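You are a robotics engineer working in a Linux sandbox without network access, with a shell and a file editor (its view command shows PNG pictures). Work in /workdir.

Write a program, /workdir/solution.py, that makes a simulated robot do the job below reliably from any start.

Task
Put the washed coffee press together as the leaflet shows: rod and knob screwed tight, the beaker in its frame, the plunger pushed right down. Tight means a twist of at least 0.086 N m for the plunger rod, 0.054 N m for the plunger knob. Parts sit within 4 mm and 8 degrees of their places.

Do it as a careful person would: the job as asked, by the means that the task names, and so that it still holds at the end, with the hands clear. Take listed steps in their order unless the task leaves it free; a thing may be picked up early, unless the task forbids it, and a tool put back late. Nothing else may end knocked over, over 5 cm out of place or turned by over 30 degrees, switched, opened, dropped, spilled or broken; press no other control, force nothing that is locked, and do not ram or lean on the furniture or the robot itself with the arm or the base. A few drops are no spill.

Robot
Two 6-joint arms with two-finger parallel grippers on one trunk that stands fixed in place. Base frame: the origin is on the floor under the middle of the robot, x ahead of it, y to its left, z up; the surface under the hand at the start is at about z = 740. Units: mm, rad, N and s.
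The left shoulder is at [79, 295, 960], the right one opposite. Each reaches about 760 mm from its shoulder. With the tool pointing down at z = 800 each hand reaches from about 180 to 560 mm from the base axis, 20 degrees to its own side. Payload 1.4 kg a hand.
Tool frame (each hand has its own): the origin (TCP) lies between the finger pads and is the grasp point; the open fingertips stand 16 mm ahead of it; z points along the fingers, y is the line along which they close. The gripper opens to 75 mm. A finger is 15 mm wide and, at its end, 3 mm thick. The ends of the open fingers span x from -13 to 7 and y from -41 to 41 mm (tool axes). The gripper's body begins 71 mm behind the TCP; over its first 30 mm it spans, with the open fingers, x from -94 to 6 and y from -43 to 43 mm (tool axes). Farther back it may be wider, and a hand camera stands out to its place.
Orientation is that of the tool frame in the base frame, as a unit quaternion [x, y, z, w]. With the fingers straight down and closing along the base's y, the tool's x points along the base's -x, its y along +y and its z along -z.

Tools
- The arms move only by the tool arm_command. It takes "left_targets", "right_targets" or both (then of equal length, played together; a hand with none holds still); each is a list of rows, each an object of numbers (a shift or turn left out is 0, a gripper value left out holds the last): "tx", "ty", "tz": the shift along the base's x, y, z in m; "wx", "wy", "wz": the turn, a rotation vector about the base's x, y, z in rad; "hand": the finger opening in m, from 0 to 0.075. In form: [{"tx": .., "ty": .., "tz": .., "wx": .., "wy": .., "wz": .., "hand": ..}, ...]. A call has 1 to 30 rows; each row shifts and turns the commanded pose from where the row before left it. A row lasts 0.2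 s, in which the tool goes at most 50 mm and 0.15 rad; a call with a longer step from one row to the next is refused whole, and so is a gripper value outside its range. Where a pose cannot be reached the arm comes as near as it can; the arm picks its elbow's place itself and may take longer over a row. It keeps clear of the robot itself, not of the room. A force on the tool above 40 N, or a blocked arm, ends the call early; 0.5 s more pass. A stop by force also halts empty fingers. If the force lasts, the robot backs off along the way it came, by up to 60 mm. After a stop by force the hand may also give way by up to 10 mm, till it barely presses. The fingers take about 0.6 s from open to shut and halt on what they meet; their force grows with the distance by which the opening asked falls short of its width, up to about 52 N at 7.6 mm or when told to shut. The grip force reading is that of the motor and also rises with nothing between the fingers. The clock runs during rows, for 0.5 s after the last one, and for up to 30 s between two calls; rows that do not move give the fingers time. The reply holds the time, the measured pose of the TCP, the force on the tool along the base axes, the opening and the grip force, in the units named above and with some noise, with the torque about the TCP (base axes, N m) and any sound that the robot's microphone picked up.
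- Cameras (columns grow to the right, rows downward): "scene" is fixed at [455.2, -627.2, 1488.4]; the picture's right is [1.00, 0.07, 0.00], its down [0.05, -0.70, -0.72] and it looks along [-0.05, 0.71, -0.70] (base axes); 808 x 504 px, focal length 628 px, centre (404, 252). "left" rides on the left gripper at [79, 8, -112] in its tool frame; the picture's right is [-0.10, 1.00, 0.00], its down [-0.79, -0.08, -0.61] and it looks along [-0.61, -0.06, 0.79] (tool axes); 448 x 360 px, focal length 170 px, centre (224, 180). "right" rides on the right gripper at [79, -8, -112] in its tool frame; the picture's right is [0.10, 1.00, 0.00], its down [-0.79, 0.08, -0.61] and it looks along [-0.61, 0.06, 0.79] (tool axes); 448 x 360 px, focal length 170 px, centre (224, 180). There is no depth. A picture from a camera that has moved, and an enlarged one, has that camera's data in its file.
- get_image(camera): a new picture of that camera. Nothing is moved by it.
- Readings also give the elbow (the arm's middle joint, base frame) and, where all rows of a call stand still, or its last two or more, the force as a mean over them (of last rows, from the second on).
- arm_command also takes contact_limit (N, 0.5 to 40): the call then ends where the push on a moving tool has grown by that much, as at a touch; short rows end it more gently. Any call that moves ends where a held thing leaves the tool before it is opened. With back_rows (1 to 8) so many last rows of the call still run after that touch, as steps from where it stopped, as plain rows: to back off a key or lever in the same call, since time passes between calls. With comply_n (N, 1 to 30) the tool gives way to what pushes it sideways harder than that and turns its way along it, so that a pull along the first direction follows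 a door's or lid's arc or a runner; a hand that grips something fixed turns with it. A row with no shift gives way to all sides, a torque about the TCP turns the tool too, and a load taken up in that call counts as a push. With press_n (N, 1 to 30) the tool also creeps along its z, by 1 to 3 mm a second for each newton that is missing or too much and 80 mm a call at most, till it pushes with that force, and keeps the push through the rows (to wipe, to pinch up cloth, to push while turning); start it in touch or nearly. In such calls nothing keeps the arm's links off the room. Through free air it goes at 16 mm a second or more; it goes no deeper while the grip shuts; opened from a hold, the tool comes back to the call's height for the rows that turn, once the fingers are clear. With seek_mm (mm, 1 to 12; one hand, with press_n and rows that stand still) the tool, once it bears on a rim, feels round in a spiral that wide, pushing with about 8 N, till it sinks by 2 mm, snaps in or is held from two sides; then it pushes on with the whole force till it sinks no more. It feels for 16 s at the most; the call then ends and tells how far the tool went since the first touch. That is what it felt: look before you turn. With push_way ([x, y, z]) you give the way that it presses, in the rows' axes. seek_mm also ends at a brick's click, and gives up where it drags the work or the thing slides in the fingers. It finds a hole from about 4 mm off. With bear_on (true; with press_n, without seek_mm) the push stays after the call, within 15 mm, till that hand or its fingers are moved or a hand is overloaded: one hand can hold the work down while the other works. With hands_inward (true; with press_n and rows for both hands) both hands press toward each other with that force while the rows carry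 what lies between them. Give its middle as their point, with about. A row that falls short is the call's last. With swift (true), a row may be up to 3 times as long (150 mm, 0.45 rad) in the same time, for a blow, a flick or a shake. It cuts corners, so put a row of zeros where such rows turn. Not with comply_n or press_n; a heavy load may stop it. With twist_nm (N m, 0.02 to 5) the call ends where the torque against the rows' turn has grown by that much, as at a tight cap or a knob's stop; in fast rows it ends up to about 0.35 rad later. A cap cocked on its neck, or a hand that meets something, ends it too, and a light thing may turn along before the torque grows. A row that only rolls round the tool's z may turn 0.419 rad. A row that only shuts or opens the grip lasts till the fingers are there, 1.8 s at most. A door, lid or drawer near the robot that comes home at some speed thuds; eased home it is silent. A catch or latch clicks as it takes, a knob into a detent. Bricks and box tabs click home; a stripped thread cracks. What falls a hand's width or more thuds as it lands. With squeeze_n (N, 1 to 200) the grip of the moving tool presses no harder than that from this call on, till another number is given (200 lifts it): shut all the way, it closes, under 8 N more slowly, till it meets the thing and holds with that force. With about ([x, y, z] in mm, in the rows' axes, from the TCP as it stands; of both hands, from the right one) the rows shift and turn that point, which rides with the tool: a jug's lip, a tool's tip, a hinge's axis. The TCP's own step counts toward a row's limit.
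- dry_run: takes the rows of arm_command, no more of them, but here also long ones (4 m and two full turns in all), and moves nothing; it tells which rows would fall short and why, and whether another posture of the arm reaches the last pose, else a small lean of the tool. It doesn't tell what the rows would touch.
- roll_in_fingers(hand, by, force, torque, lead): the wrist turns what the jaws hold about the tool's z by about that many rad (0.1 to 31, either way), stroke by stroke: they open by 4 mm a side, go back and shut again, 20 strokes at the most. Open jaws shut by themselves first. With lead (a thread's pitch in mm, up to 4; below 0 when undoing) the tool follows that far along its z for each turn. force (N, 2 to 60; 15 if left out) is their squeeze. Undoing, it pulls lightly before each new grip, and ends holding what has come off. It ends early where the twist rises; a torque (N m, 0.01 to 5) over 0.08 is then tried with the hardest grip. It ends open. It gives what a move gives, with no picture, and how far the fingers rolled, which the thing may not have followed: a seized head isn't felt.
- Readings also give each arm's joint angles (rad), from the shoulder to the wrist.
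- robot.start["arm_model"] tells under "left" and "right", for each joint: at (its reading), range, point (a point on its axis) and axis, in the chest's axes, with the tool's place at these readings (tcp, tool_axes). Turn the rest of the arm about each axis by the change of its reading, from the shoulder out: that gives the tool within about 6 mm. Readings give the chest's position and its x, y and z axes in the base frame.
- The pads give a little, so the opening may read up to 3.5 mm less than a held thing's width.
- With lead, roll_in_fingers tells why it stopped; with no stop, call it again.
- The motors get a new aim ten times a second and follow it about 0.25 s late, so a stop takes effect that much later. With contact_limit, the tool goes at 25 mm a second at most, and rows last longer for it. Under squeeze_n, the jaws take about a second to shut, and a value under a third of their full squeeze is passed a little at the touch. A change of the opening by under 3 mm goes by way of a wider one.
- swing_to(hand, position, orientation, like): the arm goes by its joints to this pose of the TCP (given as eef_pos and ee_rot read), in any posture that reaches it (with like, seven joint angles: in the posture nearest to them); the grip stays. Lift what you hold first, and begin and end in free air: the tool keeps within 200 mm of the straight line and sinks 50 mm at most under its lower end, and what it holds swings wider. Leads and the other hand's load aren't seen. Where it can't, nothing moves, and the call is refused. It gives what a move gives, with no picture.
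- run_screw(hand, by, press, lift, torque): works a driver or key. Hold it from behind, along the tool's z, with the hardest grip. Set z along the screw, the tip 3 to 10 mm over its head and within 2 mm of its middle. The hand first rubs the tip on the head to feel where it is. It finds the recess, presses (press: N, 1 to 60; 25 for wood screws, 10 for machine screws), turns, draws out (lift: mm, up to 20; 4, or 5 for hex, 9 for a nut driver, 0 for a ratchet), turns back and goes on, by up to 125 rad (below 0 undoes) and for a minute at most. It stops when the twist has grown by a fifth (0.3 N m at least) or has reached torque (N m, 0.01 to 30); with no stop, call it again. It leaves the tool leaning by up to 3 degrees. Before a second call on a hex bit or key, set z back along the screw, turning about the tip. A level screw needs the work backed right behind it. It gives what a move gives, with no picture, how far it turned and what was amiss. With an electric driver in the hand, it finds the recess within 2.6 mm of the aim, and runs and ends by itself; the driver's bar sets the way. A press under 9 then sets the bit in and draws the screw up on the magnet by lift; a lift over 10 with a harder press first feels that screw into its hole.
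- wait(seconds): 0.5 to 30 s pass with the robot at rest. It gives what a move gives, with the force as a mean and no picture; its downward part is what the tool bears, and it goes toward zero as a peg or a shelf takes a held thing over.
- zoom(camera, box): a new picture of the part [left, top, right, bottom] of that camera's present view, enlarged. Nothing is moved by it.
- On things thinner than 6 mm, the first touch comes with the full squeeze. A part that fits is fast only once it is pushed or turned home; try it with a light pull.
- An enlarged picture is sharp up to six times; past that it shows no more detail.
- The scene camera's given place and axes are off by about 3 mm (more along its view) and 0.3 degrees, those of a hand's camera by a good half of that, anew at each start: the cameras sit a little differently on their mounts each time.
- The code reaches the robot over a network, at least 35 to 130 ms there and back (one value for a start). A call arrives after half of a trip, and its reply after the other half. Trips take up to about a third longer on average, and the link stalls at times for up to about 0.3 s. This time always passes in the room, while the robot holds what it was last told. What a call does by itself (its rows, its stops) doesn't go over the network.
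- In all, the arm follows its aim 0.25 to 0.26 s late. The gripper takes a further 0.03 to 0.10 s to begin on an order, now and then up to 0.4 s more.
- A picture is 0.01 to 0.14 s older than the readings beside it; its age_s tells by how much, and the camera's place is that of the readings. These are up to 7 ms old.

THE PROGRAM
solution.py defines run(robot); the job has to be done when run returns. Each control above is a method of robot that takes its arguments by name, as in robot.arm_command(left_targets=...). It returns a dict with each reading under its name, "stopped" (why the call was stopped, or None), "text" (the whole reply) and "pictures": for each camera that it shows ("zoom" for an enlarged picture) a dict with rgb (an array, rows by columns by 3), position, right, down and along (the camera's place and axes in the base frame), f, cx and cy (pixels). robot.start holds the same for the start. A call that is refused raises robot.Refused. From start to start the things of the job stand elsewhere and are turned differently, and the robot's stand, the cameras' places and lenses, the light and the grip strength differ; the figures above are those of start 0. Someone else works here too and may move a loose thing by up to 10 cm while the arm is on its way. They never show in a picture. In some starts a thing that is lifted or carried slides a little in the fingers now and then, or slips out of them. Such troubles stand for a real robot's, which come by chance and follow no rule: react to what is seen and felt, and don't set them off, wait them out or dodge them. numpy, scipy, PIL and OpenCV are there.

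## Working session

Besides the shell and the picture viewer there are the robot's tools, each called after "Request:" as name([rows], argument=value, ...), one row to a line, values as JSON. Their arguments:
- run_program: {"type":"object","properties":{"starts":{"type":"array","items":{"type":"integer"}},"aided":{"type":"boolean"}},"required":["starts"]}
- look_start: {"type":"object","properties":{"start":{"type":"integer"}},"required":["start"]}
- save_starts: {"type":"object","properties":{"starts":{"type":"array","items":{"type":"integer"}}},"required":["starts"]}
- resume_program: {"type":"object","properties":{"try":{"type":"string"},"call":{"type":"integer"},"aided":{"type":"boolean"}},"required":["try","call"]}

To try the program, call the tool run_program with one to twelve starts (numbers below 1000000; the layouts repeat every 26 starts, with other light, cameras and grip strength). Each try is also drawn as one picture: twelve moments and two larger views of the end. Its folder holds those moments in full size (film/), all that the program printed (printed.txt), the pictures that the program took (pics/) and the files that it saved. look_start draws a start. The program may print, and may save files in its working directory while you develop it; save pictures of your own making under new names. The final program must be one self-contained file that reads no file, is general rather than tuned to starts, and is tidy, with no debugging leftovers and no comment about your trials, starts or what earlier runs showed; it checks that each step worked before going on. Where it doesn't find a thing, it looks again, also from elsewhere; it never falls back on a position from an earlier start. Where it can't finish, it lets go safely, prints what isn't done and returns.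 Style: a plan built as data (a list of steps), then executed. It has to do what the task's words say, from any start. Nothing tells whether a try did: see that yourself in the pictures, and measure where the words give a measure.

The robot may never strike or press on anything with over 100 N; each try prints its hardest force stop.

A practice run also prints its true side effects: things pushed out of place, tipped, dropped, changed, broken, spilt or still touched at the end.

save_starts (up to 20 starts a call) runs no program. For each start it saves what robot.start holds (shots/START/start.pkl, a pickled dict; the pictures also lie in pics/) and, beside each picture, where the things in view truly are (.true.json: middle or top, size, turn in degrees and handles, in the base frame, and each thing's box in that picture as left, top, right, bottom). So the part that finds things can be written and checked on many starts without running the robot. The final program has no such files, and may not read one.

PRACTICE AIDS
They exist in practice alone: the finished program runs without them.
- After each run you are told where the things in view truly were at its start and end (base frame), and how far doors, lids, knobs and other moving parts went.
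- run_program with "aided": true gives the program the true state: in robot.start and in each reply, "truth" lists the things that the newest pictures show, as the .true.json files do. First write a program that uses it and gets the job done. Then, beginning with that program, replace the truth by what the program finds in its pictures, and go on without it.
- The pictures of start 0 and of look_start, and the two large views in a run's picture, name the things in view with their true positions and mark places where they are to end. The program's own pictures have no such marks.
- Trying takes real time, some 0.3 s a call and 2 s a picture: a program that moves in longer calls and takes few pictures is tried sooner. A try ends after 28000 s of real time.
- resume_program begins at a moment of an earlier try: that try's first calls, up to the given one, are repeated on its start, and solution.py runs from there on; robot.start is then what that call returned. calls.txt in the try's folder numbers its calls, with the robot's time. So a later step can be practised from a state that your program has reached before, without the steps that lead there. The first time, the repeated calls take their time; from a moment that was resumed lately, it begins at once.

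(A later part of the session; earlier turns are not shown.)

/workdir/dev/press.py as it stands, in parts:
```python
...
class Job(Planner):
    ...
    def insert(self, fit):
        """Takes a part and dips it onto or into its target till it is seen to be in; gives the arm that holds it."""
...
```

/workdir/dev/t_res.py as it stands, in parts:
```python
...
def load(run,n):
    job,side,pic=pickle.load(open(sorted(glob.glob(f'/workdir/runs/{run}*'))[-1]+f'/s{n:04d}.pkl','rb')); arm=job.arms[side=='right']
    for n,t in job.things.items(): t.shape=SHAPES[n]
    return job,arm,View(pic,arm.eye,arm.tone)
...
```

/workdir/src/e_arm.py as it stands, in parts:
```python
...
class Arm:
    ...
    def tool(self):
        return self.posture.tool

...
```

```bash
cd /workdir; cat src/g_plan.py; cat src/z_run.py; cat src/d_belief.py
```

```text
# ---------------------------------------------------------------- choosing poses and ways

def gap_to_columns(balls, columns):
    """The least clearance between balls (x, y, z, radius) and upright cylinders (x, y, radius, top)."""
    if not len(columns) or not len(balls):
        return np.inf
    out = norm(balls[:, None, :2] - columns[:, :2], axis=2) - columns[:, 2]
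    up = balls[:, 2:3] - columns[:, 3]
    return (np.hypot(np.maximum(out, 0), np.maximum(up, 0)) + np.minimum(np.maximum(out, up), 0) - balls[:, 3:]).min()


def gap_to_trunk(balls):
    """The least clearance from the robot's beam, its shoulders and its mast."""
    x, y, z, radius = balls.T
    gaps = np.array([np.maximum(x - 157, z - 880), np.maximum(x - 125, z - 1030), np.hypot(x, y) - 100])
    return (gaps - radius).min()


def lifted(tool, height, back=0.0):
    """A tool pose raised, and drawn back against its heading."""
    return frame(Z * height - back * np.cross(tool[:3, 1], Z)) @ tool


class Planner(Scene):
    """Finds poses and ways that keep the arms clear of the things and of each other."""

    def gauge(self, arm, opening, touching=(), load=None, alone=False, sink=0.0):
        """A function that gives an arm's least clearance at true joint angles.

        The fingers and the load (a thing and its pose in the hand) may meet the things in touching, and then
        the table and the fixtures too. With alone, the other arm is taken to be out of the way; with sink, to be
        about to come down that far.
        """
        others = [column for thing in self.standing(touching) for column in thing.columns()]
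        near = [column for thing in touching if not thing.holder for column in thing.columns()]
        handles = [column for thing in self.standing() for column in thing.handle_columns()]
        loose = others + ([] if touching else self.fixtures)
        for_links, for_fingers = np.array(others + near + handles + self.fixtures), np.array(loose + handles)
        for_load = np.array(loose + [column for thing in self.standing(touching) for column in thing.handle_columns()])
        other = self.other(arm)
        facing = np.vstack(other.balls(other.home if alone else other.true_angles, other.opening)[:2])
        if other.held and not alone:
            facing = np.vstack([facing, other.held.balls(other.held.pose)])
        if sink:
            facing = np.vstack([facing, facing - [0, 0, sink, 0]])
        carried = np.zeros((0, 4))
        if load:
            thing, pose = load
            carried = np.vstack([thing.balls(pose @ frame(-Z * drop)) for drop in {0, GRIPS[thing.name].slack}])

        def gap(angles):
            links, fingers, tool = arm.balls(angles, opening)
            cargo = np.c_[apply(tool, carried[:, :3]), carried[:, 3]]
            both = np.vstack([links, fingers, cargo])
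            low = links if touching else both
            apart = norm(both[:, None, :3] - facing[:, :3], axis=2) - both[:, 3:] - facing[:, 3]
            return min(gap_to_columns(links, for_links), gap_to_columns(fingers, for_fingers),
                       gap_to_columns(cargo, for_load), gap_to_trunk(both[6:]),
                       (low[:, 2] - low[:, 3]).min() - TABLE, apart.min() - 10)
        return gap

    @staticmethod
    def strain(angles):
        """How awkward joint angles are."""
        return (0.3 * angles[5] ** 2 + angles[4] ** 2 + 2 * max(0, 1.1 - angles[2]) ** 2
                + 4 * max(0, abs(angles[3]) - 1.15) ** 2)

    def stance(self, arm, tool, centre, gap, shifts):
        """The best turn of a tool pose about the upright through centre, as (cost, pose); no pose if none fits.

        The pose must also fit when it is lifted and drawn back by each of the shifts.
        """
        best = np.inf, None
        for swing in np.linspace(-1.5, 1.5, 21):
            pose = arm.swung(tool, centre, swing)
            path = [arm.solve(lifted(pose, *shift), 0.05) for shift in [(0, 0), *shifts]]
            if any(angles is None for angles in path) or max(map(self.strain, path)) > best[0]:
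                continue
            room = min(map(gap, path))
            cost = max(map(self.strain, path)) + 12 / max(room, 1)
            if room > 3 and cost < best[0]:
                best = cost, pose
        return best

    @staticmethod
    def sweep(arm, tool, centre, gap, swing):
        """The swings, leftmost and rightmost, to which a tool pose can turn from a swing and keep clear."""
        ends = []
        for step in (0.2, -0.2):
            end = swing
            while abs(end + step) < 1.65:
                angles = arm.solve(arm.swung(tool, centre, end + step), 0.06)
                if angles is None or angles[2] < 0.8 or gap(angles) < 8:
                    break
                end += step
            ends.append(end)
        return ends

    @staticmethod
    def raised(arm, pose, height):
        """The pose lifted to a height, and drawn towards the shoulder as far as it must be to be reached."""
        pose = lifted(pose, max(0, height - pose[2, 3]))
        inward = unit((arm.base - pose[:3, 3]) * [1, 1, 0])
        for shift in range(0, 200, 10):
            for lean in (0, 0.15, 0.3):
                nearer = moved(pose, np.r_[inward * shift, np.cross(Z, inward) * lean * (shift > 0)])
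                if arm.solve(nearer, 0.03) is not None:
                    return nearer
        return pose

    @staticmethod
    def exits(arm, angles, gap):
        """The three roomiest short ways, as true joint angles, that lead out of a tight place."""
        found, height = [], Posture(arm.base, angles).tool[2, 3]
        for step in product((-.5, -.25, 0, .25, .5), *[(-.2, 0, .2)] * 3, [0], [0]):
            way = np.linspace(angles, angles + step, 9)
            if np.all((way[-1] > LOWEST) & (way[-1] < HIGHEST)) and Posture(arm.base, way[-1]).tool[2, 3] > height - 30:
                rooms = np.array([gap(between) for between in way])
                if rooms.min() > min(rooms[0], 8) - 3:
                    found.append((min(rooms[1:].min(), 20) + min(rooms[-1], 60) / 3 - 5 * norm(step), list(way)))
        return [way for _, way in sorted(found, key=lambda option: -option[0])[:3]]

    def bridge(self, arm, first, last, gap):
        """True joint angles that lead up, across and down from the first to the last, or None."""
        ends = [Posture(arm.base, angles).tool for angles in (first, last)]
        floor, best = min(gap(first), gap(last), 15) - 4, (8, None)
        for height in (0, 860, 910, 960, 1010, 1060, 1110) if arm.held else (930, 980, 1030, 1080, 1120, 0):
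            up, down = (arm.line(pose, self.raised(arm, pose, height), 25) for pose in ends)
            if up is None or down is None:
                continue
            count = int(max(abs(down[-1] - up[-1]) / [.06, .06, .07, .1, .1, .12])) + 2
            across = list(np.linspace(up[-1], down[-1], count + 1)[1:])
            room = min(map(gap, across))
            if room > best[0] and min(map(gap, up + down)) > floor:
                best = room, up + across + down[-2::-1]
                if room > 35:
                    break
        return best[1]

    def route(self, arm, goal):
        """True joint angles that lead clear of everything to a tool pose, or None."""
        gap = self.gauge(arm, arm.opening, load=arm.held and (arm.held, arm.held.local))
        end = arm.solve(goal, -0.06)
        if end is None:
            return None

        def ends():
            yield [arm.true_angles], [end]
            outs, backs = ([[angles], *self.exits(arm, angles, gap)] for angles in (arm.true_angles, end))
            yield from islice(product(outs, backs), 1, None)

        for out, back in ends():
            between = self.bridge(arm, out[-1], back[-1], gap)
            if between:
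                return out[1:] + between + back[::-1]

    def travel(self, arm, goal):
        path = self.route(arm, goal)
        if path is None:
            self.retire(self.other(arm))
            path = self.route(arm, goal)
        if path is None:
            raise Trouble(f"no free way for the {arm.side} arm")
        arm.follow(path)
        arm.anchor()

    def retire(self, arm):
        """Takes an arm back to its own side."""
        if abs(arm.true_angles - arm.home).max() > 0.15:
            path = self.route(arm, Posture(arm.base, arm.home).tool)
            if path is None:
                raise Trouble(f"no free way back for the {arm.side} arm")
            arm.follow(path)

    def lookout(self, arm, points, things, across=None, tilts=(0.55, 0.75, 0.95, 1.15, 1.3)):
        """A tool pose from which an arm's camera sees points on the things, if it can be at right angles to across."""
        centre, other = points.mean(0), self.other(arm)
        gap, back = self.gauge(arm, arm.opening, sink=45), inv(other.tool)
        solids = [([x, y, 0], [(0, radius, 0, top)]) for thing in self.standing(things) for x, y, radius, top in
                  thing.columns() + thing.handle_columns()]
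        radial, best = np.arctan2(*(centre - arm.base)[1::-1]), (np.inf, None)
        for swing, tilt, distance in product(np.linspace(-1.2, 1.2, 13), tilts, (200, 240, 290, 350)):
            axes = pointing(centre, radial + swing, tilt)[:3, :3]
            sight = axes @ unit(Z - 0.1 * X)
            eye = centre - sight * distance
            pose = frame(eye - axes @ arm.lens[:3, 3], axes)
            angles = arm.solve(pose, 0.05)
            if angles is None:
                continue
            cost = distance / 200 + 0.3 * self.strain(angles) + 4 * (tilt - 0.8) ** 2
            if across is not None:
                cost += 3 * (unit(sight[:2]) @ unit(across[:2])) ** 2
            if cost < best[0]:
                hidden = [hidden_by_hand(other.opening, apply(back, points), apply(back, eye))]
                hidden += [hidden_by_solids(solid, points - origin, eye - origin, 3) for origin, solid in solids]
                room = gap(angles)
                cost += 4 * np.any(hidden, 0).mean() + 15 / max(room, 1)
                if room > 20 and cost < best[0]:
                    best = cost, pose
        if best[1] is None:
            raise Trouble(f"the {arm.side} camera finds no place to look from")
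        return best[1]

    def free_place(self, thing):
        """A place among the parts that is roomy, well in from the table's edge and near both arms."""
        columns = [column for other in self.standing([thing]) for column in other.columns() + other.handle_columns()]
        columns = np.array(columns + self.fixtures)
        table, among = self.table(), cv2.convexHull(np.float32([other.foot[:2] for other in self.standing()]))
        grid = product(range(250, 600, 8), range(-300, 301, 8))
        places = np.array([thing.foot[:2], *(spot for spot in grid if cv2.pointPolygonTest(among, spot, True) > -50)])
        inland = np.array([cv2.pointPolygonTest(table, tuple(place), True) for place in places])
        gaps = norm(places[:, None] - columns[:, :2], axis=2) - columns[:, 2]
        crowding = np.maximum(np.where(columns[:, 3] > TABLE + 50, 100, 60) - gaps, 0).max(1)
        reach = np.array([norm(places - arm.base[:2], axis=1) for arm in self.arms]).max(0)
        cost = norm(np.maximum([crowding / 20, (reach - 440) / 30, (65 - inland) / 12], 0), axis=0) ** 2
        cost += 100 * (gaps.min(1) < 42)
        cost[0] -= 0.7
        return np.r_[places[cost.argmin()], TABLE]


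# ---------------------------------------------------------------- the plan

MESH = Fitting("mesh disc", "cross plate", mouth=18, seat=2.1, dip=6, tolerance=0.5)
SPRING = Fitting("spring plate", "cross plate", mouth=18, seat=3.2, dip=6, tolerance=0.5)
ROD = Fitting("rod", "cross plate", mouth=18, seat=7, dip=5, tolerance=0.45)
LID = Fitting("lid", "cross plate", mouth=155, seat=12, dip=10, tolerance=0.5, entry=20, slide=88, span=200)
KNOB = Fitting("knob", "cross plate", mouth=155, seat=148, dip=2.5, tolerance=0.45, span=70)
PLUNGER = Fitting("cross plate", "beaker", mouth=118.5, seat=3, dip=8, tolerance=0.7, slide=115)
BEAKER = Fitting("beaker", "frame", mouth=73, seat=5.5, dip=8, tolerance=0.6, slide=63)

PLAN = [
    ("find the parts", Job.survey),
    ("stand the cross plate within reach of both hands", Job.make_room),
    ("lay the mesh disc on the cross plate", Job.stack, MESH),
    ("lay the spring plate on the mesh disc", Job.stack, SPRING),
    ("set the rod on its thread", Job.start_thread, ROD),
    ("screw the rod tight", Job.tighten, ROD, 0.086, 15, 7),
    ("slide the lid onto the rod", Job.stack, LID),
    ("set the knob on its thread", Job.start_thread, KNOB),
    ("screw the knob tight, and by it the rod once more", Job.tighten, KNOB, 0.086, 21),
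    ("push the plunger right down in the beaker", Job.sink_plunger, PLUNGER, 10),
    ("stand the beaker in its frame", Job.stack, BEAKER, 4),
    ("take the hands clear", Job.withdraw),
]


def run(robot):
    job = Job(robot)
    for number, (_, step, *arguments) in enumerate(PLAN):
        reason = job.attempt(step, arguments)
        if reason:
            job.give_up()
            print(f"Stopped: {reason}. Not done: " + "; ".join(label for label, *_ in PLAN[number:]) + ".")
            return
    print("The coffee press is put together.")
# ---------------------------------------------------------------- what the robot believes

class Belief:
    """One Kalman filter over the errors of both arms and the poses of all things."""

    def __init__(self):
        self.mean, self.covariance = np.zeros(0), np.zeros((0, 0))

    def add(self, deviation, mean=0.0):
        index = slice(len(self.mean), len(self.mean) + len(deviation))
        self.mean = np.pad(self.mean, (0, len(deviation)))
        self.covariance = np.pad(self.covariance, (0, len(deviation)))
        self.reset(index, mean, deviation)
        return index

    def reset(self, index, mean, deviation, like=None):
        """Sets a block anew; like is the Jacobian of what it is derived from."""
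        rows = np.zeros_like(self.covariance[index]) if like is None else like @ self.covariance
        self.mean[index], self.covariance[index], self.covariance[:, index] = mean, rows, rows.T
        self.covariance[index, index] = 0 if like is None else rows @ like.T
        self.loosen(index, deviation)

    def loosen(self, index, deviation):
        self.covariance[index, index] += np.diag(np.square(deviation))

    def fade(self, index, keep, deviation):
        self.mean[index] *= keep
        self.covariance[index] *= keep
        self.covariance[:, index] *= keep
        self.loosen(index, np.sqrt(1 - keep ** 2) * np.asarray(deviation))

    def surprise(self, model, noise):
        """How many deviations a measurement lies from what is expected."""
        residual, jacobian = model()
        return np.sqrt(residual @ np.linalg.solve(jacobian @ self.covariance @ jacobian.T + noise, residual))

    def update(self, model, noise):
        """Takes in a measurement; model gives its residual and Jacobian at the present mean."""
        prior = self.mean
        for _ in range(3):
            residual, jacobian = model()
            gain = np.linalg.solve(jacobian @ self.covariance @ jacobian.T + noise, jacobian @ self.covariance).T
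            self.mean = prior + gain @ (residual + jacobian @ (self.mean - prior))
        rest = np.eye(len(prior)) - gain @ jacobian
        self.covariance = rest @ self.covariance @ rest.T + gain @ noise @ gain.T


def spread(across, up, lean):
    """Deviations of a pose."""
    return np.array([across, across, up, lean, lean, lean])


class Thing:
    """A part, or a stack of parts on one axis, that stands in the room or rides in a hand."""

    def __init__(self, belief, name):
        self.belief, self.name, self.shape = belief, name, SHAPES[name]
        self.parts = {name: 0.0}
        self.index, self.axes = belief.add(np.ones(6)), np.eye(3)
        self.holder, self.known, self.merit = None, False, 0.0
        self.rest, self.fallen, self.handle = self.shape.rest, False, None
        self.base, self.level, self.origin = None, 0.0, None

    @property
    def stack(self):
        return [(SHAPES[name], foot) for name, foot in self.parts.items()]

    @property
    def face(self):
        """The widest shape, by which the thing is recognised, and the height of its foot."""
        return max(self.stack, key=lambda entry: entry[0].radius)

    @property
    def local(self):
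        """The pose in the frame of the hand that holds it, else in the room."""
        state = self.belief.mean[self.index]
        return frame(state[:3], turn(state[3:]) @ self.axes)

    @property
    def pose(self):
        return self.holder.tool @ self.local if self.holder else self.local

    @property
    def foot(self):
        return self.pose[:3, 3]

    @property
    def axis(self):
        return self.pose[:3, 2]

    @property
    def height(self):
        return max(foot + shape.height for shape, foot in self.stack)

    def point(self, height):
        return self.foot + self.axis * height

    def put(self, local, deviation, holder=None, like=None):
        self.axes, self.holder, self.known = local[:3, :3], holder, True
        self.belief.reset(self.index, np.r_[local[:3, 3], 0, 0, 0], deviation, like)

    def stand(self, place, deviation, guide=None):
        """Takes it to stand upright on its support, about at a place that is known from the thing guide."""
        like = guide and guide.jacobian() * spread(1, 0, 0)[:, None]
        up, lean = (3 + self.rest, 0.04) if self.fallen else (0.2, 0.003)
        self.put(frame([*place[:2], TABLE + self.rest]), spread(deviation, up, lean), like=like)

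    def mount(self, base, level, doubt):
        """Takes it to sit on the axis of a standing thing, about at a level, and to be measured on its own."""
        base.parts = {name: foot for name, foot in base.parts.items() if name not in self.parts}
        self.put(base.pose @ frame(Z * level), spread(0.25, doubt, 0.01), like=base.jacobian())
        self.base, self.level = base, level

    def merge(self, level):
        """Makes it a part of the thing that it sits on."""
        self.base.parts.update({name: level + foot for name, foot in self.parts.items()})
        self.known, self.level = False, level

    def jacobian(self):
        result = self.holder.jacobian(self.foot) if self.holder else np.zeros((6, len(self.belief.mean)))
        result[:, self.index] = np.kron(np.eye(2), self.holder.tool[:3, :3] if self.holder else np.eye(3))
        return result

    def columns(self):
        """Upright cylinders (x, y, radius, top) that enclose it."""
        return [(*self.foot[:2], shape.radius, self.foot[2] + foot + shape.height) for shape, foot in self.stack]

    def handle_columns(self):
        """Upright cylinders that enclose the frame's handle, or every place where it may be."""
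        if self.name != "frame":
            return []
        if self.handle is None:
            return [(*self.foot[:2], 84, self.foot[2] + 107)]
        return [(*(self.foot + self.handle * out)[:2], 8, self.foot[2] + top)
                for out, top in ((48, 99), (60, 107), (73, 101))]

    def balls(self, pose=np.eye(4)):
        """Balls (x, y, z, radius) that roughly cover it in a pose."""
        result = []
        for shape, foot in self.stack:
            rim = [] if shape.radius < 15 else 0.85 * shape.radius * np.exp(1j * np.arange(8) * np.pi / 4)
            for height in np.linspace(0, shape.height, int(1.5 + shape.height / 25)):
                result.append((0, 0, foot + height, min(shape.radius, 8)))
                result += [(point.real, point.imag, foot + height, 6) for point in rim]
        result = np.array(result)
        return np.c_[apply(pose, result[:, :3]), result[:, 3]]
```

```bash
cd /workdir; for d in runs/03[2-9]* runs/04*; do [ -f $d/log.txt ] && { a=$(awk '/STEP 10/{f=1} f' $d/log.txt | grep -E 'grip . 0 ->' | awk '{print $3 $6}' | tr '\n' ' '); [ -n "$a" ] && echo -n "$(basename $d | sed 's/_start/_/'): $a| "; }; done; echo; cat dev/t_res.py; cd dev; python3 - <<'E'
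import sys; sys.path.insert(0,'.')
from t_res import *
for n in (754,792,810,813,816):
    job,arm,view=load('042_start109',n)
    a=job.arms[0]
    print(n,a.opening,a.support,a.tool[:3,3].round(1))
E
grep -n "mass\|Shape(" /workdir/src/b_shapes.py | head -20
```

```text
032_1: l65.3 | 032_3: r67.5 | 032_6: l66.7 | 032_8: l66.2 | 033_0: r65.7 | 033_12: r65.2 | 033_2: l65.2 | 033_3: r65.7 | 033_5: l65.0 | 033_6: l65.4 | 033_7: r65.5 | 033_8: l65.2 | 034_28: l65.7 | 034_30: r65.2 | 034_31: l65.7 | 034_32: l65.1 | 034_35: l65.1 | 034_36: r65.4 | 034_37: l65.1 | 035_27: r65.6 | 035_30: r65.3 | 035_53: r65.2 | 035_54: l65.5 | 035_56: r65.5 | 035_59: r65.5 | 035_61: l65.3 | 040_79: r65.4 | 040_83: l65.1 | 040_86: l64.9 | 040_90: r65.5 | 041_105: r69.4 r64.9 | 041_109: l69.0 l65.3 | 041_111: l67.6 l65.4 r65.4 | 041_115: l68.1 l65.3 | 042_109: l67.7 l64.9 l65.4 | 042_110: l66.8 l64.8 l65.8 l65.5 | 042_113: l65.6 l65.4 | 042_115: l66.8 l64.8 l64.8 | 
import sys,glob,pickle; sys.path.insert(0,'/workdir/dev')
from press import *
np.set_printoptions(precision=2,suppress=True,linewidth=200)
def load(run,n):
    job,side,pic=pickle.load(open(sorted(glob.glob(f'/workdir/runs/{run}*'))[-1]+f'/s{n:04d}.pkl','rb')); arm=job.arms[side=='right']
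    for n,t in job.things.items(): t.shape=SHAPES[n]
    return job,arm,View(pic,arm.eye,arm.tone)
if __name__=='__main__':
  for a in sys.argv[2:]:
    run,n=a.split(':'); job,arm,v=load(run,int(n)); t=job.things[sys.argv[1]]
    cov,ac=job.doubt(arm,t); f=v.fit(t.stack,t.pose,4*cov+np.diag(spread(.5,.5,.005)**2),3,job.cover(t))
    R=np.kron(np.eye(2),v.pose[:3,:3].T); k=np.array([1,1,1,57,57,57])
    print(a,arm.side,'q%.2f'%f.quality,'res',R@difference(f.pose,t.pose)*k,'sd fit',np.sqrt(np.diag(R@f.covariance@R.T))*k,'sd prior',np.sqrt(np.diag(R@cov@R.T))*k,'dist %.0f'%norm(t.foot-v.eye))
754 64.9 -3.1 [504.5 -76.3 951.3]
792 64.9 -2.6 [ 403.6 -278.   889.9]
810 66.0 -2.7 [508.6 -81.8 964.7]
813 66.0 -2.7 [508.6 -81.8 964.7]
816 66.0 -2.7 [508.6 -81.8 964.7]
15:    mass: float = 0.02
26:    "cross plate": Shape(
31:    "mesh disc": Shape(
32:        30, 1, rest=18, mass=0.01, quality=0.8, rings=((30.1, 0.8), (4.25, 0.8)), solids=((4.25, 30, -2.4, 0.8),),
35:    "spring plate": Shape(
40:    "rod": Shape(
41:        8, 148, rest=8, mass=0.04, quality=0.48, rings=((8, 0), (8, 16), (3, 139), (2, 148)),
46:    "lid": Shape(
47:        35.5, 38, mass=0.04, quality=0.6, rings=((35.5, 13), (29.5, 0.3), (9.2, 36.6)), walls=((9.2, 26, 36),),
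52:    "knob": Shape(
53:        13.3, 25, mass=0.01, quality=0.73, ball=(13.2, 12), solids=((0, 11, 5, 19), (0, 7, 1, 23)),
56:    "frame": Shape(
59:    "beaker": Shape(
60:        33, 118.5, mass=0.1, quality=0.62, rings=((33.1, 118.4), (31.7, 118.6), (32.6, 1)), walls=((33, 5, 112),),
```

```bash
cd /workdir; cat src/b_shapes.py; ls runs/042_start109/pics | sed -n 1,5p; ls runs/042_start109/pics | wc -l
```

```text
# ---------------------------------------------------------------- the parts

@dataclass
class Shape:
    """A round part, with heights from its foot.

    rings (radius, height) and walls (radius, from, to) are its visible edges; solids (inner radius,
    outer radius, from, to) hide what lies behind them; marks (height, inner radius, outer radius,
    look, poor share, good share) tell it from other things; rest is its foot's height over the table,
    quality the share of its edges that a picture usually shows.
    """
    radius: float
    height: float
    rest: float = 0.0
    mass: float = 0.02
    quality: float = 0.65
    rings: tuple = ()
    walls: tuple = ()
    solids: tuple = ()
    ball: tuple = ()
    holes: tuple = ()
    marks: tuple = ()


SHAPES = {
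    "cross plate": Shape(
        29, 18, rings=((29, 1.8), (29, 0), (24.9, 1.8), (24.9, 0), (9.1, 1.8), (3, 18)), walls=((4, 4, 16.5),),
        solids=((24.9, 29, 0, 1.8), (0, 4, 0, 17)),
        marks=((2, 25.5, 28.3, "grey", .25, .75), (2, 34, 40, "wood", .5, .95), (2, 13, 20, "wood", .25, .6),
               (4, 0, 6, "grey", .3, .8))),
    "mesh disc": Shape(
        30, 1, rest=18, mass=0.01, quality=0.8, rings=((30.1, 0.8), (4.25, 0.8)), solids=((4.25, 30, -2.4, 0.8),),
        marks=((1, 14, 22, "grey", .75, .95), (1, 22, 27, "grey", .6, .95), (1, 35, 41, "wood", .5, .95),
               (1, 6, 20, "lit", .55, .85), (1, 0, 2.5, "wood", -.3, .3))),
    "spring plate": Shape(
        29.5, 4, rest=18, quality=0.6, rings=((9, 3.8), (4.25, 3.8), (28.8, 2.5)), holes=(8, 18, 4.3, 2.3),
        solids=((4.25, 28, 0, 2.3), (4.25, 9, 0, 3.8)),
        marks=((3, 7, 11, "grey", .5, .9), (3, 24, 27, "grey", .4, .8), (3, 16, 20, "wood", .05, .25),
               (3, 35, 41, "wood", .5, .95))),
    "rod": Shape(
        8, 148, rest=8, mass=0.04, quality=0.48, rings=((8, 0), (8, 16), (3, 139), (2, 148)),
        walls=((8, 1, 15), (3, 26, 137), (2.5, 140, 147)),
        solids=((0, 8, 0, 16), (0, 3, 16, 139), (0, 2.5, 139, 147.5)),
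        marks=((17, 0, 6, "grey", .2, .8), (8, 12, 17, "wood", .5, .9), (16, 8, 8, "rim", .1, .6),
               (145, 0, 2, "grey", .1, .7))),
    "lid": Shape(
        35.5, 38, mass=0.04, quality=0.6, rings=((35.5, 13), (29.5, 0.3), (9.2, 36.6)), walls=((9.2, 26, 36),),
        solids=((3.4, 9.2, 20, 36.6), (28, 29.5, 0.3, 13), (3.4, 35.5, 12.5, 13), (3.4, 33.6, 11.8, 13.6),
                (3.4, 28, 13, 18), (3.4, 18, 18, 23)),
        marks=((17, 15, 30, "grey", .45, .8), (13, 41, 47, "wood", .45, .9), (33, 0, 7, "dark", .4, .85),
               (17, 18, 30, "lit", .5, .9))),
    "knob": Shape(
        13.3, 25, mass=0.01, quality=0.73, ball=(13.2, 12), solids=((0, 11, 5, 19), (0, 7, 1, 23)),
        marks=((12, 0, 10, "dark", .5, .9), (12, 0, 10, "grey", .3, .7), (12, 20, 27, "wood", .6, .95),
               (12, 20, 27, "lit", .6, .95))),
    "frame": Shape(
        37, 73, quality=0.68, rings=((36.8, 73), (34.2, 55.5), (36.8, 5.5)), solids=((34.2, 35, 55.5, 72),),
        marks=((6, 0, 30, "grey", .2, .6), (73, 36.8, 36.8, "rim", .1, .6), (5.5, 36.8, 36.8, "rim", .05, .5))),
    "beaker": Shape(
        33, 118.5, mass=0.1, quality=0.62, rings=((33.1, 118.4), (31.7, 118.6), (32.6, 1)), walls=((33, 5, 112),),
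        solids=((31.6, 32.3, 0, 117.5),), marks=((118.5, 32.3, 32.3, "rim", .1, .7),)),
}


def hidden_by_solids(solids, points, eye, margin):
    """Which points have one of the solids, grown by margin, between them and the eye."""
    if not len(solids):
        return np.zeros(len(points), bool)
    inner, outer, low, high = np.array(solids, float).T[:, :, None]
    ray = eye - points
    rise = np.where(abs(ray[:, 2]) < 1e-6, 1e-6, ray[:, 2])
    ends = np.array([(low - margin - points[:, 2]) / rise, (high + margin - points[:, 2]) / rise])
    first, last = np.clip(ends.min(0), 0, 1), np.clip(ends.max(0), 0, 1)
    nearest = np.clip(-(points * ray)[:, :2].sum(1) / np.maximum((ray[:, :2] ** 2).sum(1), 1e-9), first, last)
    radii = norm(points[:, :2] + np.array([first, last, nearest])[..., None] * ray[:, :2], axis=-1)
    return ((last > first) & (radii[2] < outer + margin) & (radii[:2].max(0) > inner - margin)).any(0)


def hidden_by_hand(opening, points, eye):
    """Which points, in the tool's frame, lie behind the fingers or the gripper's body."""
    half = opening / 2
    blocks = [[(0, 0, 1, 18), (0, 0, -1, 70), (1, 0, 0, 8), (-1, 0, 1.1, 25), (0, -side, 0, 1 - half),
               (0, side, .36, half + 10.5)] for side in (1, -1)]
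    blocks.append([(0, 0, 1, -56), (0, 0, -1, 200), (1, 0, 0, 6), (-1, 0, 0, 96), (0, 1, 0, 48), (0, -1, 0, 48)])
    blocks = np.array(blocks)
    room = blocks[..., 3:] - blocks[..., :3] @ points.T
    rate = blocks[..., :3] @ (eye - points).T
    limit = room / np.where(abs(rate) < 1e-9, 1e-9, rate)
    first, last = np.where(rate < 0, limit, 0).max(1), np.where(rate >= 0, limit, 1).min(1)
    return (np.minimum(last, 1) > np.maximum(first, 0)).any(0)


000_left.json
000_left.png
000_right.json
000_right.png
000_scene.json
844
```

```bash
cd /workdir; for p in "030_start4 43" "031_start7 63" "035_start61 114"; do set -- $p; echo == $1; awk -v n=$2 '{s=$1; gsub(/[\[\]]/,"",s); if (s+0>=n-9 && s+0<=n+1 && $1 ~ /^\[/) print}' runs/$1/log.txt | cut -c1-230; sed -n "$(($2-3)),$(($2+1))p" runs/$1/calls.txt; done; grep -h "refit.*True" runs/*/log.txt | wc -l;  grep "refit.*True" runs/*/log.txt | cut -c1-100; ls runs | tr '\n' ' '
```

```text
== 030_start4
[34]   grip l 75.0 -> 74.8
[35]    l mesh d ok q0.72 n110 s2.1 sd3.8 [-1.   0.2  0. ]
[36]   glide l miss [ 0.1 -0.5 -0.3 -0.1 -0.1 -0.2]
[37]    l mesh d ok q0.72 n110 s2.2 sd1.8 [-0.7  0.2  0. ]
[38]   glide l miss [ 0.  -1.4 -0.9 -0.   0.1 -0.3]
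[39]   nudge [-0.  -2.1  7.3] [ 3.3 -0.3 -0.5 -0.2  3.4  1.9]
[40]   nudge [-0.  -0.8 10. ] [ 2.2 -0.1  0.   0.1 11.9  0. ]
[41]   grip l 0 -> 58.0
[42]   glide l miss [ 0.9  0.2  1.  -0.1 -0.5  0.1]
[43] STOP stopped in row 19 (left hand): the held thing left the tool; the commanded pose is now the measured one
[43]   TEXT heard: thud
[43] RECOVER Trouble('the left arm stopped in row 19 (left hand): the held thing left the tool; the commanded pose is now the measured one') ['stack', 'g', 'insert', 'present', 'carry', 'g', 'travel', 'follow', 'send', 'command']
40 93.0 s arm_command
41 95.4 s arm_command
42 98.0 s arm_command
43 102.4 s arm_command
44 103.2 s arm_command
== 031_start7
[54]   glide l miss [ 0.1 -0.2  0.4 -0.1 -0.1 -0. ]
[55]    l mesh d ok q0.73 n110 s0.5 sd3.3 [-0.  0.  0.]
[56]   grip l 75 -> 74.5
[57]   glide l miss [-0.2  0.4 -0.9  0.  -0.   0.1]
[58]    l mesh d ok q0.73 n110 s0.2 sd1.5 [-0.1  0.1  0. ]
[59]   glide l miss [ 0.5 -0.3  0.2 -0.  -0.   0.1]
[60] down [ 2.  -1.2 -0.4] 7.2
[62]   grip l 0 -> 57.1
[63] STOP stopped in row 4 (left hand): the held thing left the tool; the commanded pose is now the measured one
[63] FAIL Traceback (most recent call last):
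60 157.8 s arm_command
61 157.9 s zoom
62 160.4 s arm_command
63 161.7 s arm_command
== 035_start61
[106]   travel l [444.1  61.2 822.2] miss [-1.4 -4.1  0.1 -0.2 -0.4 -0.5]
[107]   grip l 75.0 -> 75.0
[108]    l spring ok q0.55 n334 s1.1 sd1.9 [ 0.2 -0.2 -0. ]
[109]   glide l miss [-1.6 -0.4  0.2  0.2  0.  -0.3]
[110]    l spring ok q0.57 n334 s0.8 sd1.6 [ 0.1 -0.1 -0. ]
[111]   glide l miss [-0.7 -1.2 -0.2 -0.1  0.2  0.1]
[112]   nudge [0.  0.2 8.3] [-0.  -0.3 -0.1  0.   9.   0. ]
[113]   grip l 0 -> 56.6
[114] STOP stopped in row 10 (left hand): the held thing left the tool; the commanded pose is now the measured one
[114] TROUBLE the left arm stopped in row 10 (left hand): the held thing left the tool; the commanded pose is now the measured one ['stack', 'insert', 'present', 'pick', 'close_on', 'glide', 'follow', 'send', 'command']
[114] RECOVER
111 274.9 s arm_command
112 275.9 s arm_command
113 278.6 s arm_command
114 281.1 s arm_command
115 282.4 s arm_command
6
runs/035_start82/log.txt:[314]    refit lid True [-0.5  0.   8.6]
runs/040_start86/log.txt:[303]    refit lid True [ 0.4 -0.7  3.6]
runs/040_start86/log.txt:[348]    refit knob True [ 2.  -1.9 -1.6]
runs/042_start109/log.txt:[432]    refit lid True [-0.1  0.1 -5.1]
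runs/042_start113/log.txt:[713]    refit beaker True [  0.1  -0.2 -17.8]
runs/042_start115/log.txt:[702]    refit beaker True [-0.8  1.  -5. ]
002_start0 003_start4 004_start3 005_start4 006_start12 007_start12 008_start7 009_start0 009_start2 009_start3 009_start7 009_start8 009_start9 010_start4 011_start3 011_start7 011_start8 012_start3 012_start8 013_start4 014_start4 015_start4 016_start4 017_start4 018_start4 019_start4 020_start4 021_start4 022_start4 023_start4 024_start4 024_start7 024_start9 025_start4 025_start7 025_start9 026_start4 027_start4 028_start4 029_start4 030_start12 030_start4 030_start5 030_start9 031_start12 031_start3 031_start5 031_start7 031_start9 032_start0 032_start1 032_start10 032_start2 032_start3 032_start5 032_start6 032_start8 033_start0 033_start12 033_start2 033_start3 033_start5 033_start6 033_start7 033_start8 034_start27 034_start28 034_start30 034_start31 034_start32 034_start35 034_start36 034_start37 035_start27 035_start30 035_start53 035_start54 035_start56 035_start59 035_start61 035_start82 036_start0 037_start0 038_start82 038_start86 040_start79 040_start83 040_start86 040_start90 041_start105 041_start109 041_start111 041_start115 042_start109 042_start110 042_start113 042_start115 
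```

```bash
cd /workdir; cp -r src src_old8; cat dev/hooks.py; cat dev/ed.py; cat dev/dev_solution.py; cat dev/sim.py | head -80
```

```text
from harness import *
import harness as H
from press import *
D=[1,1,1,57,57,57]
wrap(Job,'choose_grasp',lambda r,s,t,*a:log('grasp',t.name,r[0].side,'tilt %.2f'%np.arccos(-r[1][2,2]),r[0].solve(r[1])*57.3))
wrap(Arm,'grip',lambda r,s,o,*a,**k:log('  grip',s.side[0],o,'->',s.opening))
wrap(Arm,'glide',lambda r,s,g,*a,**k:log('  glide',s.side[0],'miss',difference(g,s.tool)*D))
st={}
wrap(Arm,'nudge',lambda r,s,d:log('  nudge',(d*1e3)[2:5],((s.angles-st['q'])*1e3)),lambda s,d:st.update(q=s.angles))
wrap(Arm,'descend',lambda r,s,p,d:log('descend %.1f'%d))
wrap(Scene,'refit',lambda r,s,a,v,t:log('   refit',t.name,r,t.foot-st['p']),lambda s,a,v,t:st.update(p=t.foot))
wrap(Arm,'wiggle',lambda r,s,*d:log('wiggle'))
wrap(Planner,'travel',lambda r,s,a,g:log('  travel',a.side[0],g[:3,3],'miss',difference(g,a.tool)*D))
wrap(Job,'watch',lambda r,s,a,t,m,**k:log(' rel',a.held.point(m.entry)-t.point(m.mouth),'lean',lean_between(a.held.axis,t.axis)[:2]*57.3))
wrap(Job,'align',lambda r,s,*a:log('aligned %.1f'%r))
wrap(Job,'measure',lambda r,s,e,t,*a:log('level',t.name,r,'%.1f'%t.level,t.base.foot[:2]))
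wrap(Job,'slide',lambda r,s,a,b,*k:log('slid to %.1f'%(a.held.foot-b.foot)[2],a.support))
_st=Job.stroke
def stroke(s,a,path,p):
    r=_st(a,path,p); log('stroke %.1f twist %.2f'%(abs(path[0]-path[-1])[5],r)); return r
Job.stroke=stroke
wrap(Job,'hangs',lambda r,s,a,b,l:log('hangs',r,a.held.foot-b.foot))
wrap(Job,'relocate',None,lambda s,a,t:log('RELOCATE',t.name))
wrap(Job,'insert',lambda r,s,t,*a,**k:log('inserted'))
last=[]
def tinit(s,*a): Exception.__init__(s,*a); last[:]=[a[0],[f.name for f in traceback.extract_stack()[-12:-1] if f.name not in('g','run','attempt')]]; log('TROUBLE',*last)
Trouble.__init__=tinit
wrap(Job,'recover',None,lambda s:log('RECOVER'))
def sub(f,a,b):
    f='/workdir/'+f; s=open(f).read(); assert s.count(a)==1,(f,a,s.count(a)); open(f,'w').write(s.replace(a,b))
def span(f,a,b,new):
    f='/workdir/'+f; s=open(f).read(); assert s.count(a)==1,(f,a,s.count(a)); i=s.index(a); j=s.index(b,i+1) if b else len(s); open(f,'w').write(s[:i]+new+s[j:])
A,B,C,D,E,F,G,H,Z=['src/'+n+'.py' for n in 'a_geometry b_shapes c_vision d_belief e_arm f_scene g_plan h_job z_run'.split()]
import sys; sys.path.insert(0,'/workdir/dev')
import harness as H, hooks
def run(robot): H.run(robot)
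"""Runs the whole plan with an ideal robot and ideal sight, to test the planning."""
import sys,traceback,time; sys.path.insert(0,'/workdir/dev')
import os; os.environ['OMP_NUM_THREADS']='1'; os.environ['OPENBLAS_NUM_THREADS']='1'
from mock import *
np.set_printoptions(precision=2,suppress=True,linewidth=200)
notes=[]; cur={}
def send(s,aims,swift=False):
    s.note(s.reading_for(cur['end']) if cur.get('end') is not None else s.angles); cur['end']=None
Arm.send=send
L=Arm.leads
def leads(s,path,push=0.): cur['end']=path[-1]; cur['rows']=cur.get('rows',0)+len(path); return [s.angles]
Arm.leads=leads
Arm.anchor=lambda s:None
def trim(s,point,goal,free,tol):
    miss=(np.eye(3)-np.outer(free,free)/(free@free))@(goal-point); s.note(s.reading_for(solve(s.base,frame(miss)@s.tool)))
Arm.trim=trim
def grip(s,o,f=200):
    if o: s.opening=o
    else:
        t=min([t for t in cur['job'].things.values() if t.known and t.name in GRIPS],key=lambda t:norm(t.point(GRIPS[t.name].height)-s.tool[:3,3])); s.opening=GRIPS[t.name].width-2
Arm.grip=grip
Scene.look=lambda s,arm,*th,**k:[True]*len(th)
Job.hangs=lambda *a:True
Scene.orient=lambda *a:None
S=Job.stroke
def stroke(s,arm,path,p):
    a=abs(path[0]-path[-1])[5]; S(arm,path,p); cur['n']=cur.get('n',0)+1; cur['ang']=a; return .1+.2*(cur['n']>4)
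Job.stroke=stroke
SE=Job.measure
def measure(s,eyes,t,d): t.level=min(t.level,cur['fit'].seat); return SE(s,eyes,t,d)
Job.measure=measure
CG=Job.choose_grasp
def cg(s,t,*a):
    r=CG(s,t,*a); notes.append(f'{t.name[:2]}:{r[0].side[0]}{np.arccos(-r[1][2,2]):.2f}'); return r
Job.choose_grasp=cg
def variant(s,k):
    job=make(s)
    if k:
        rng=np.random.default_rng(1000*s+k); T=job.things
        if k%2:
            for t in T.values(): t.put(frame(t.foot*[1,-1,1]),spread(.3,.1,.003))
        shift=np.r_[rng.uniform(-20,20),rng.uniform(-30,30),0]
        for t in T.values(): t.put(frame(t.foot+shift),spread(.3,.1,.003))
        for n in rng.permutation(['cross plate','lid','knob','frame','beaker'])[:2]:
            for _ in range(50):
                a=rng.uniform(0,7); p=T[n].foot+rng.uniform(30,90)*np.array([np.cos(a),np.sin(a),0])
                if 260<p[0]<660 and all(norm((p-o.foot)[:2])>o.shape.radius+T[n].shape.radius+45+25*('frame' in (o.name,n)) for o in T.values() if o is not T[n]): T[n].put(frame(p),spread(.3,.1,.003)); break
        for _ in range(50):
            a=rng.uniform(0,7); T['frame'].handle=np.array([np.cos(a),np.sin(a),0])
            if all(norm((T['frame'].foot+75*T['frame'].handle-o.foot)[:2])>o.shape.radius+20 for o in T.values() if o.name!='frame'): break
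        job.survey()
    return job
def one(sk):
    s,k=sk; notes.clear(); cur.clear(); job=cur['job']=variant(s,k); t0=time.time(); ok=True
    try:
        for label,step,*a in PLAN[1:]:
            cur.update(n=0,fit=a[0] if a else None); step(job,*a)
            if step is Job.tighten: notes.append('sw%.1f'%cur['ang'])
            if step is Job.make_room: notes.append(str([int(norm((job.things['cross plate'].foot-a.base)[:2])) for a in job.arms]))
    except Trouble as e: notes.append(f'FAIL {step.__name__}: {e} @'+traceback.extract_tb(sys.exc_info()[2])[-2].name); ok=False; pickle.dump(job.things and {n:(t.foot,t.known) for n,t in job.things.items()},open(f'/workdir/tmp/fail{s}_{k}.pkl','wb'))
    except Exception as e: notes.append(traceback.format_exc()[-500:]); ok=False
    return ok,f'{s}/{k} {time.time()-t0:.0f}s '+' '.join(notes)
if __name__=='__main__':
    from multiprocessing import Pool
    ks=eval(sys.argv[1]); ss=eval(sys.argv[2]) if len(sys.argv)>2 else range(13)
    res=Pool(2).map(one,[(s,k) for k in ks for s in ss],1)
    for ok,t in res:
        if not ok or len(res)<=13: print(t if len(res)<=13 else t.split()[0]+' '+t[t.find('FAIL'):])
    print(sum(r[0] for r in res),'of',len(res))
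```

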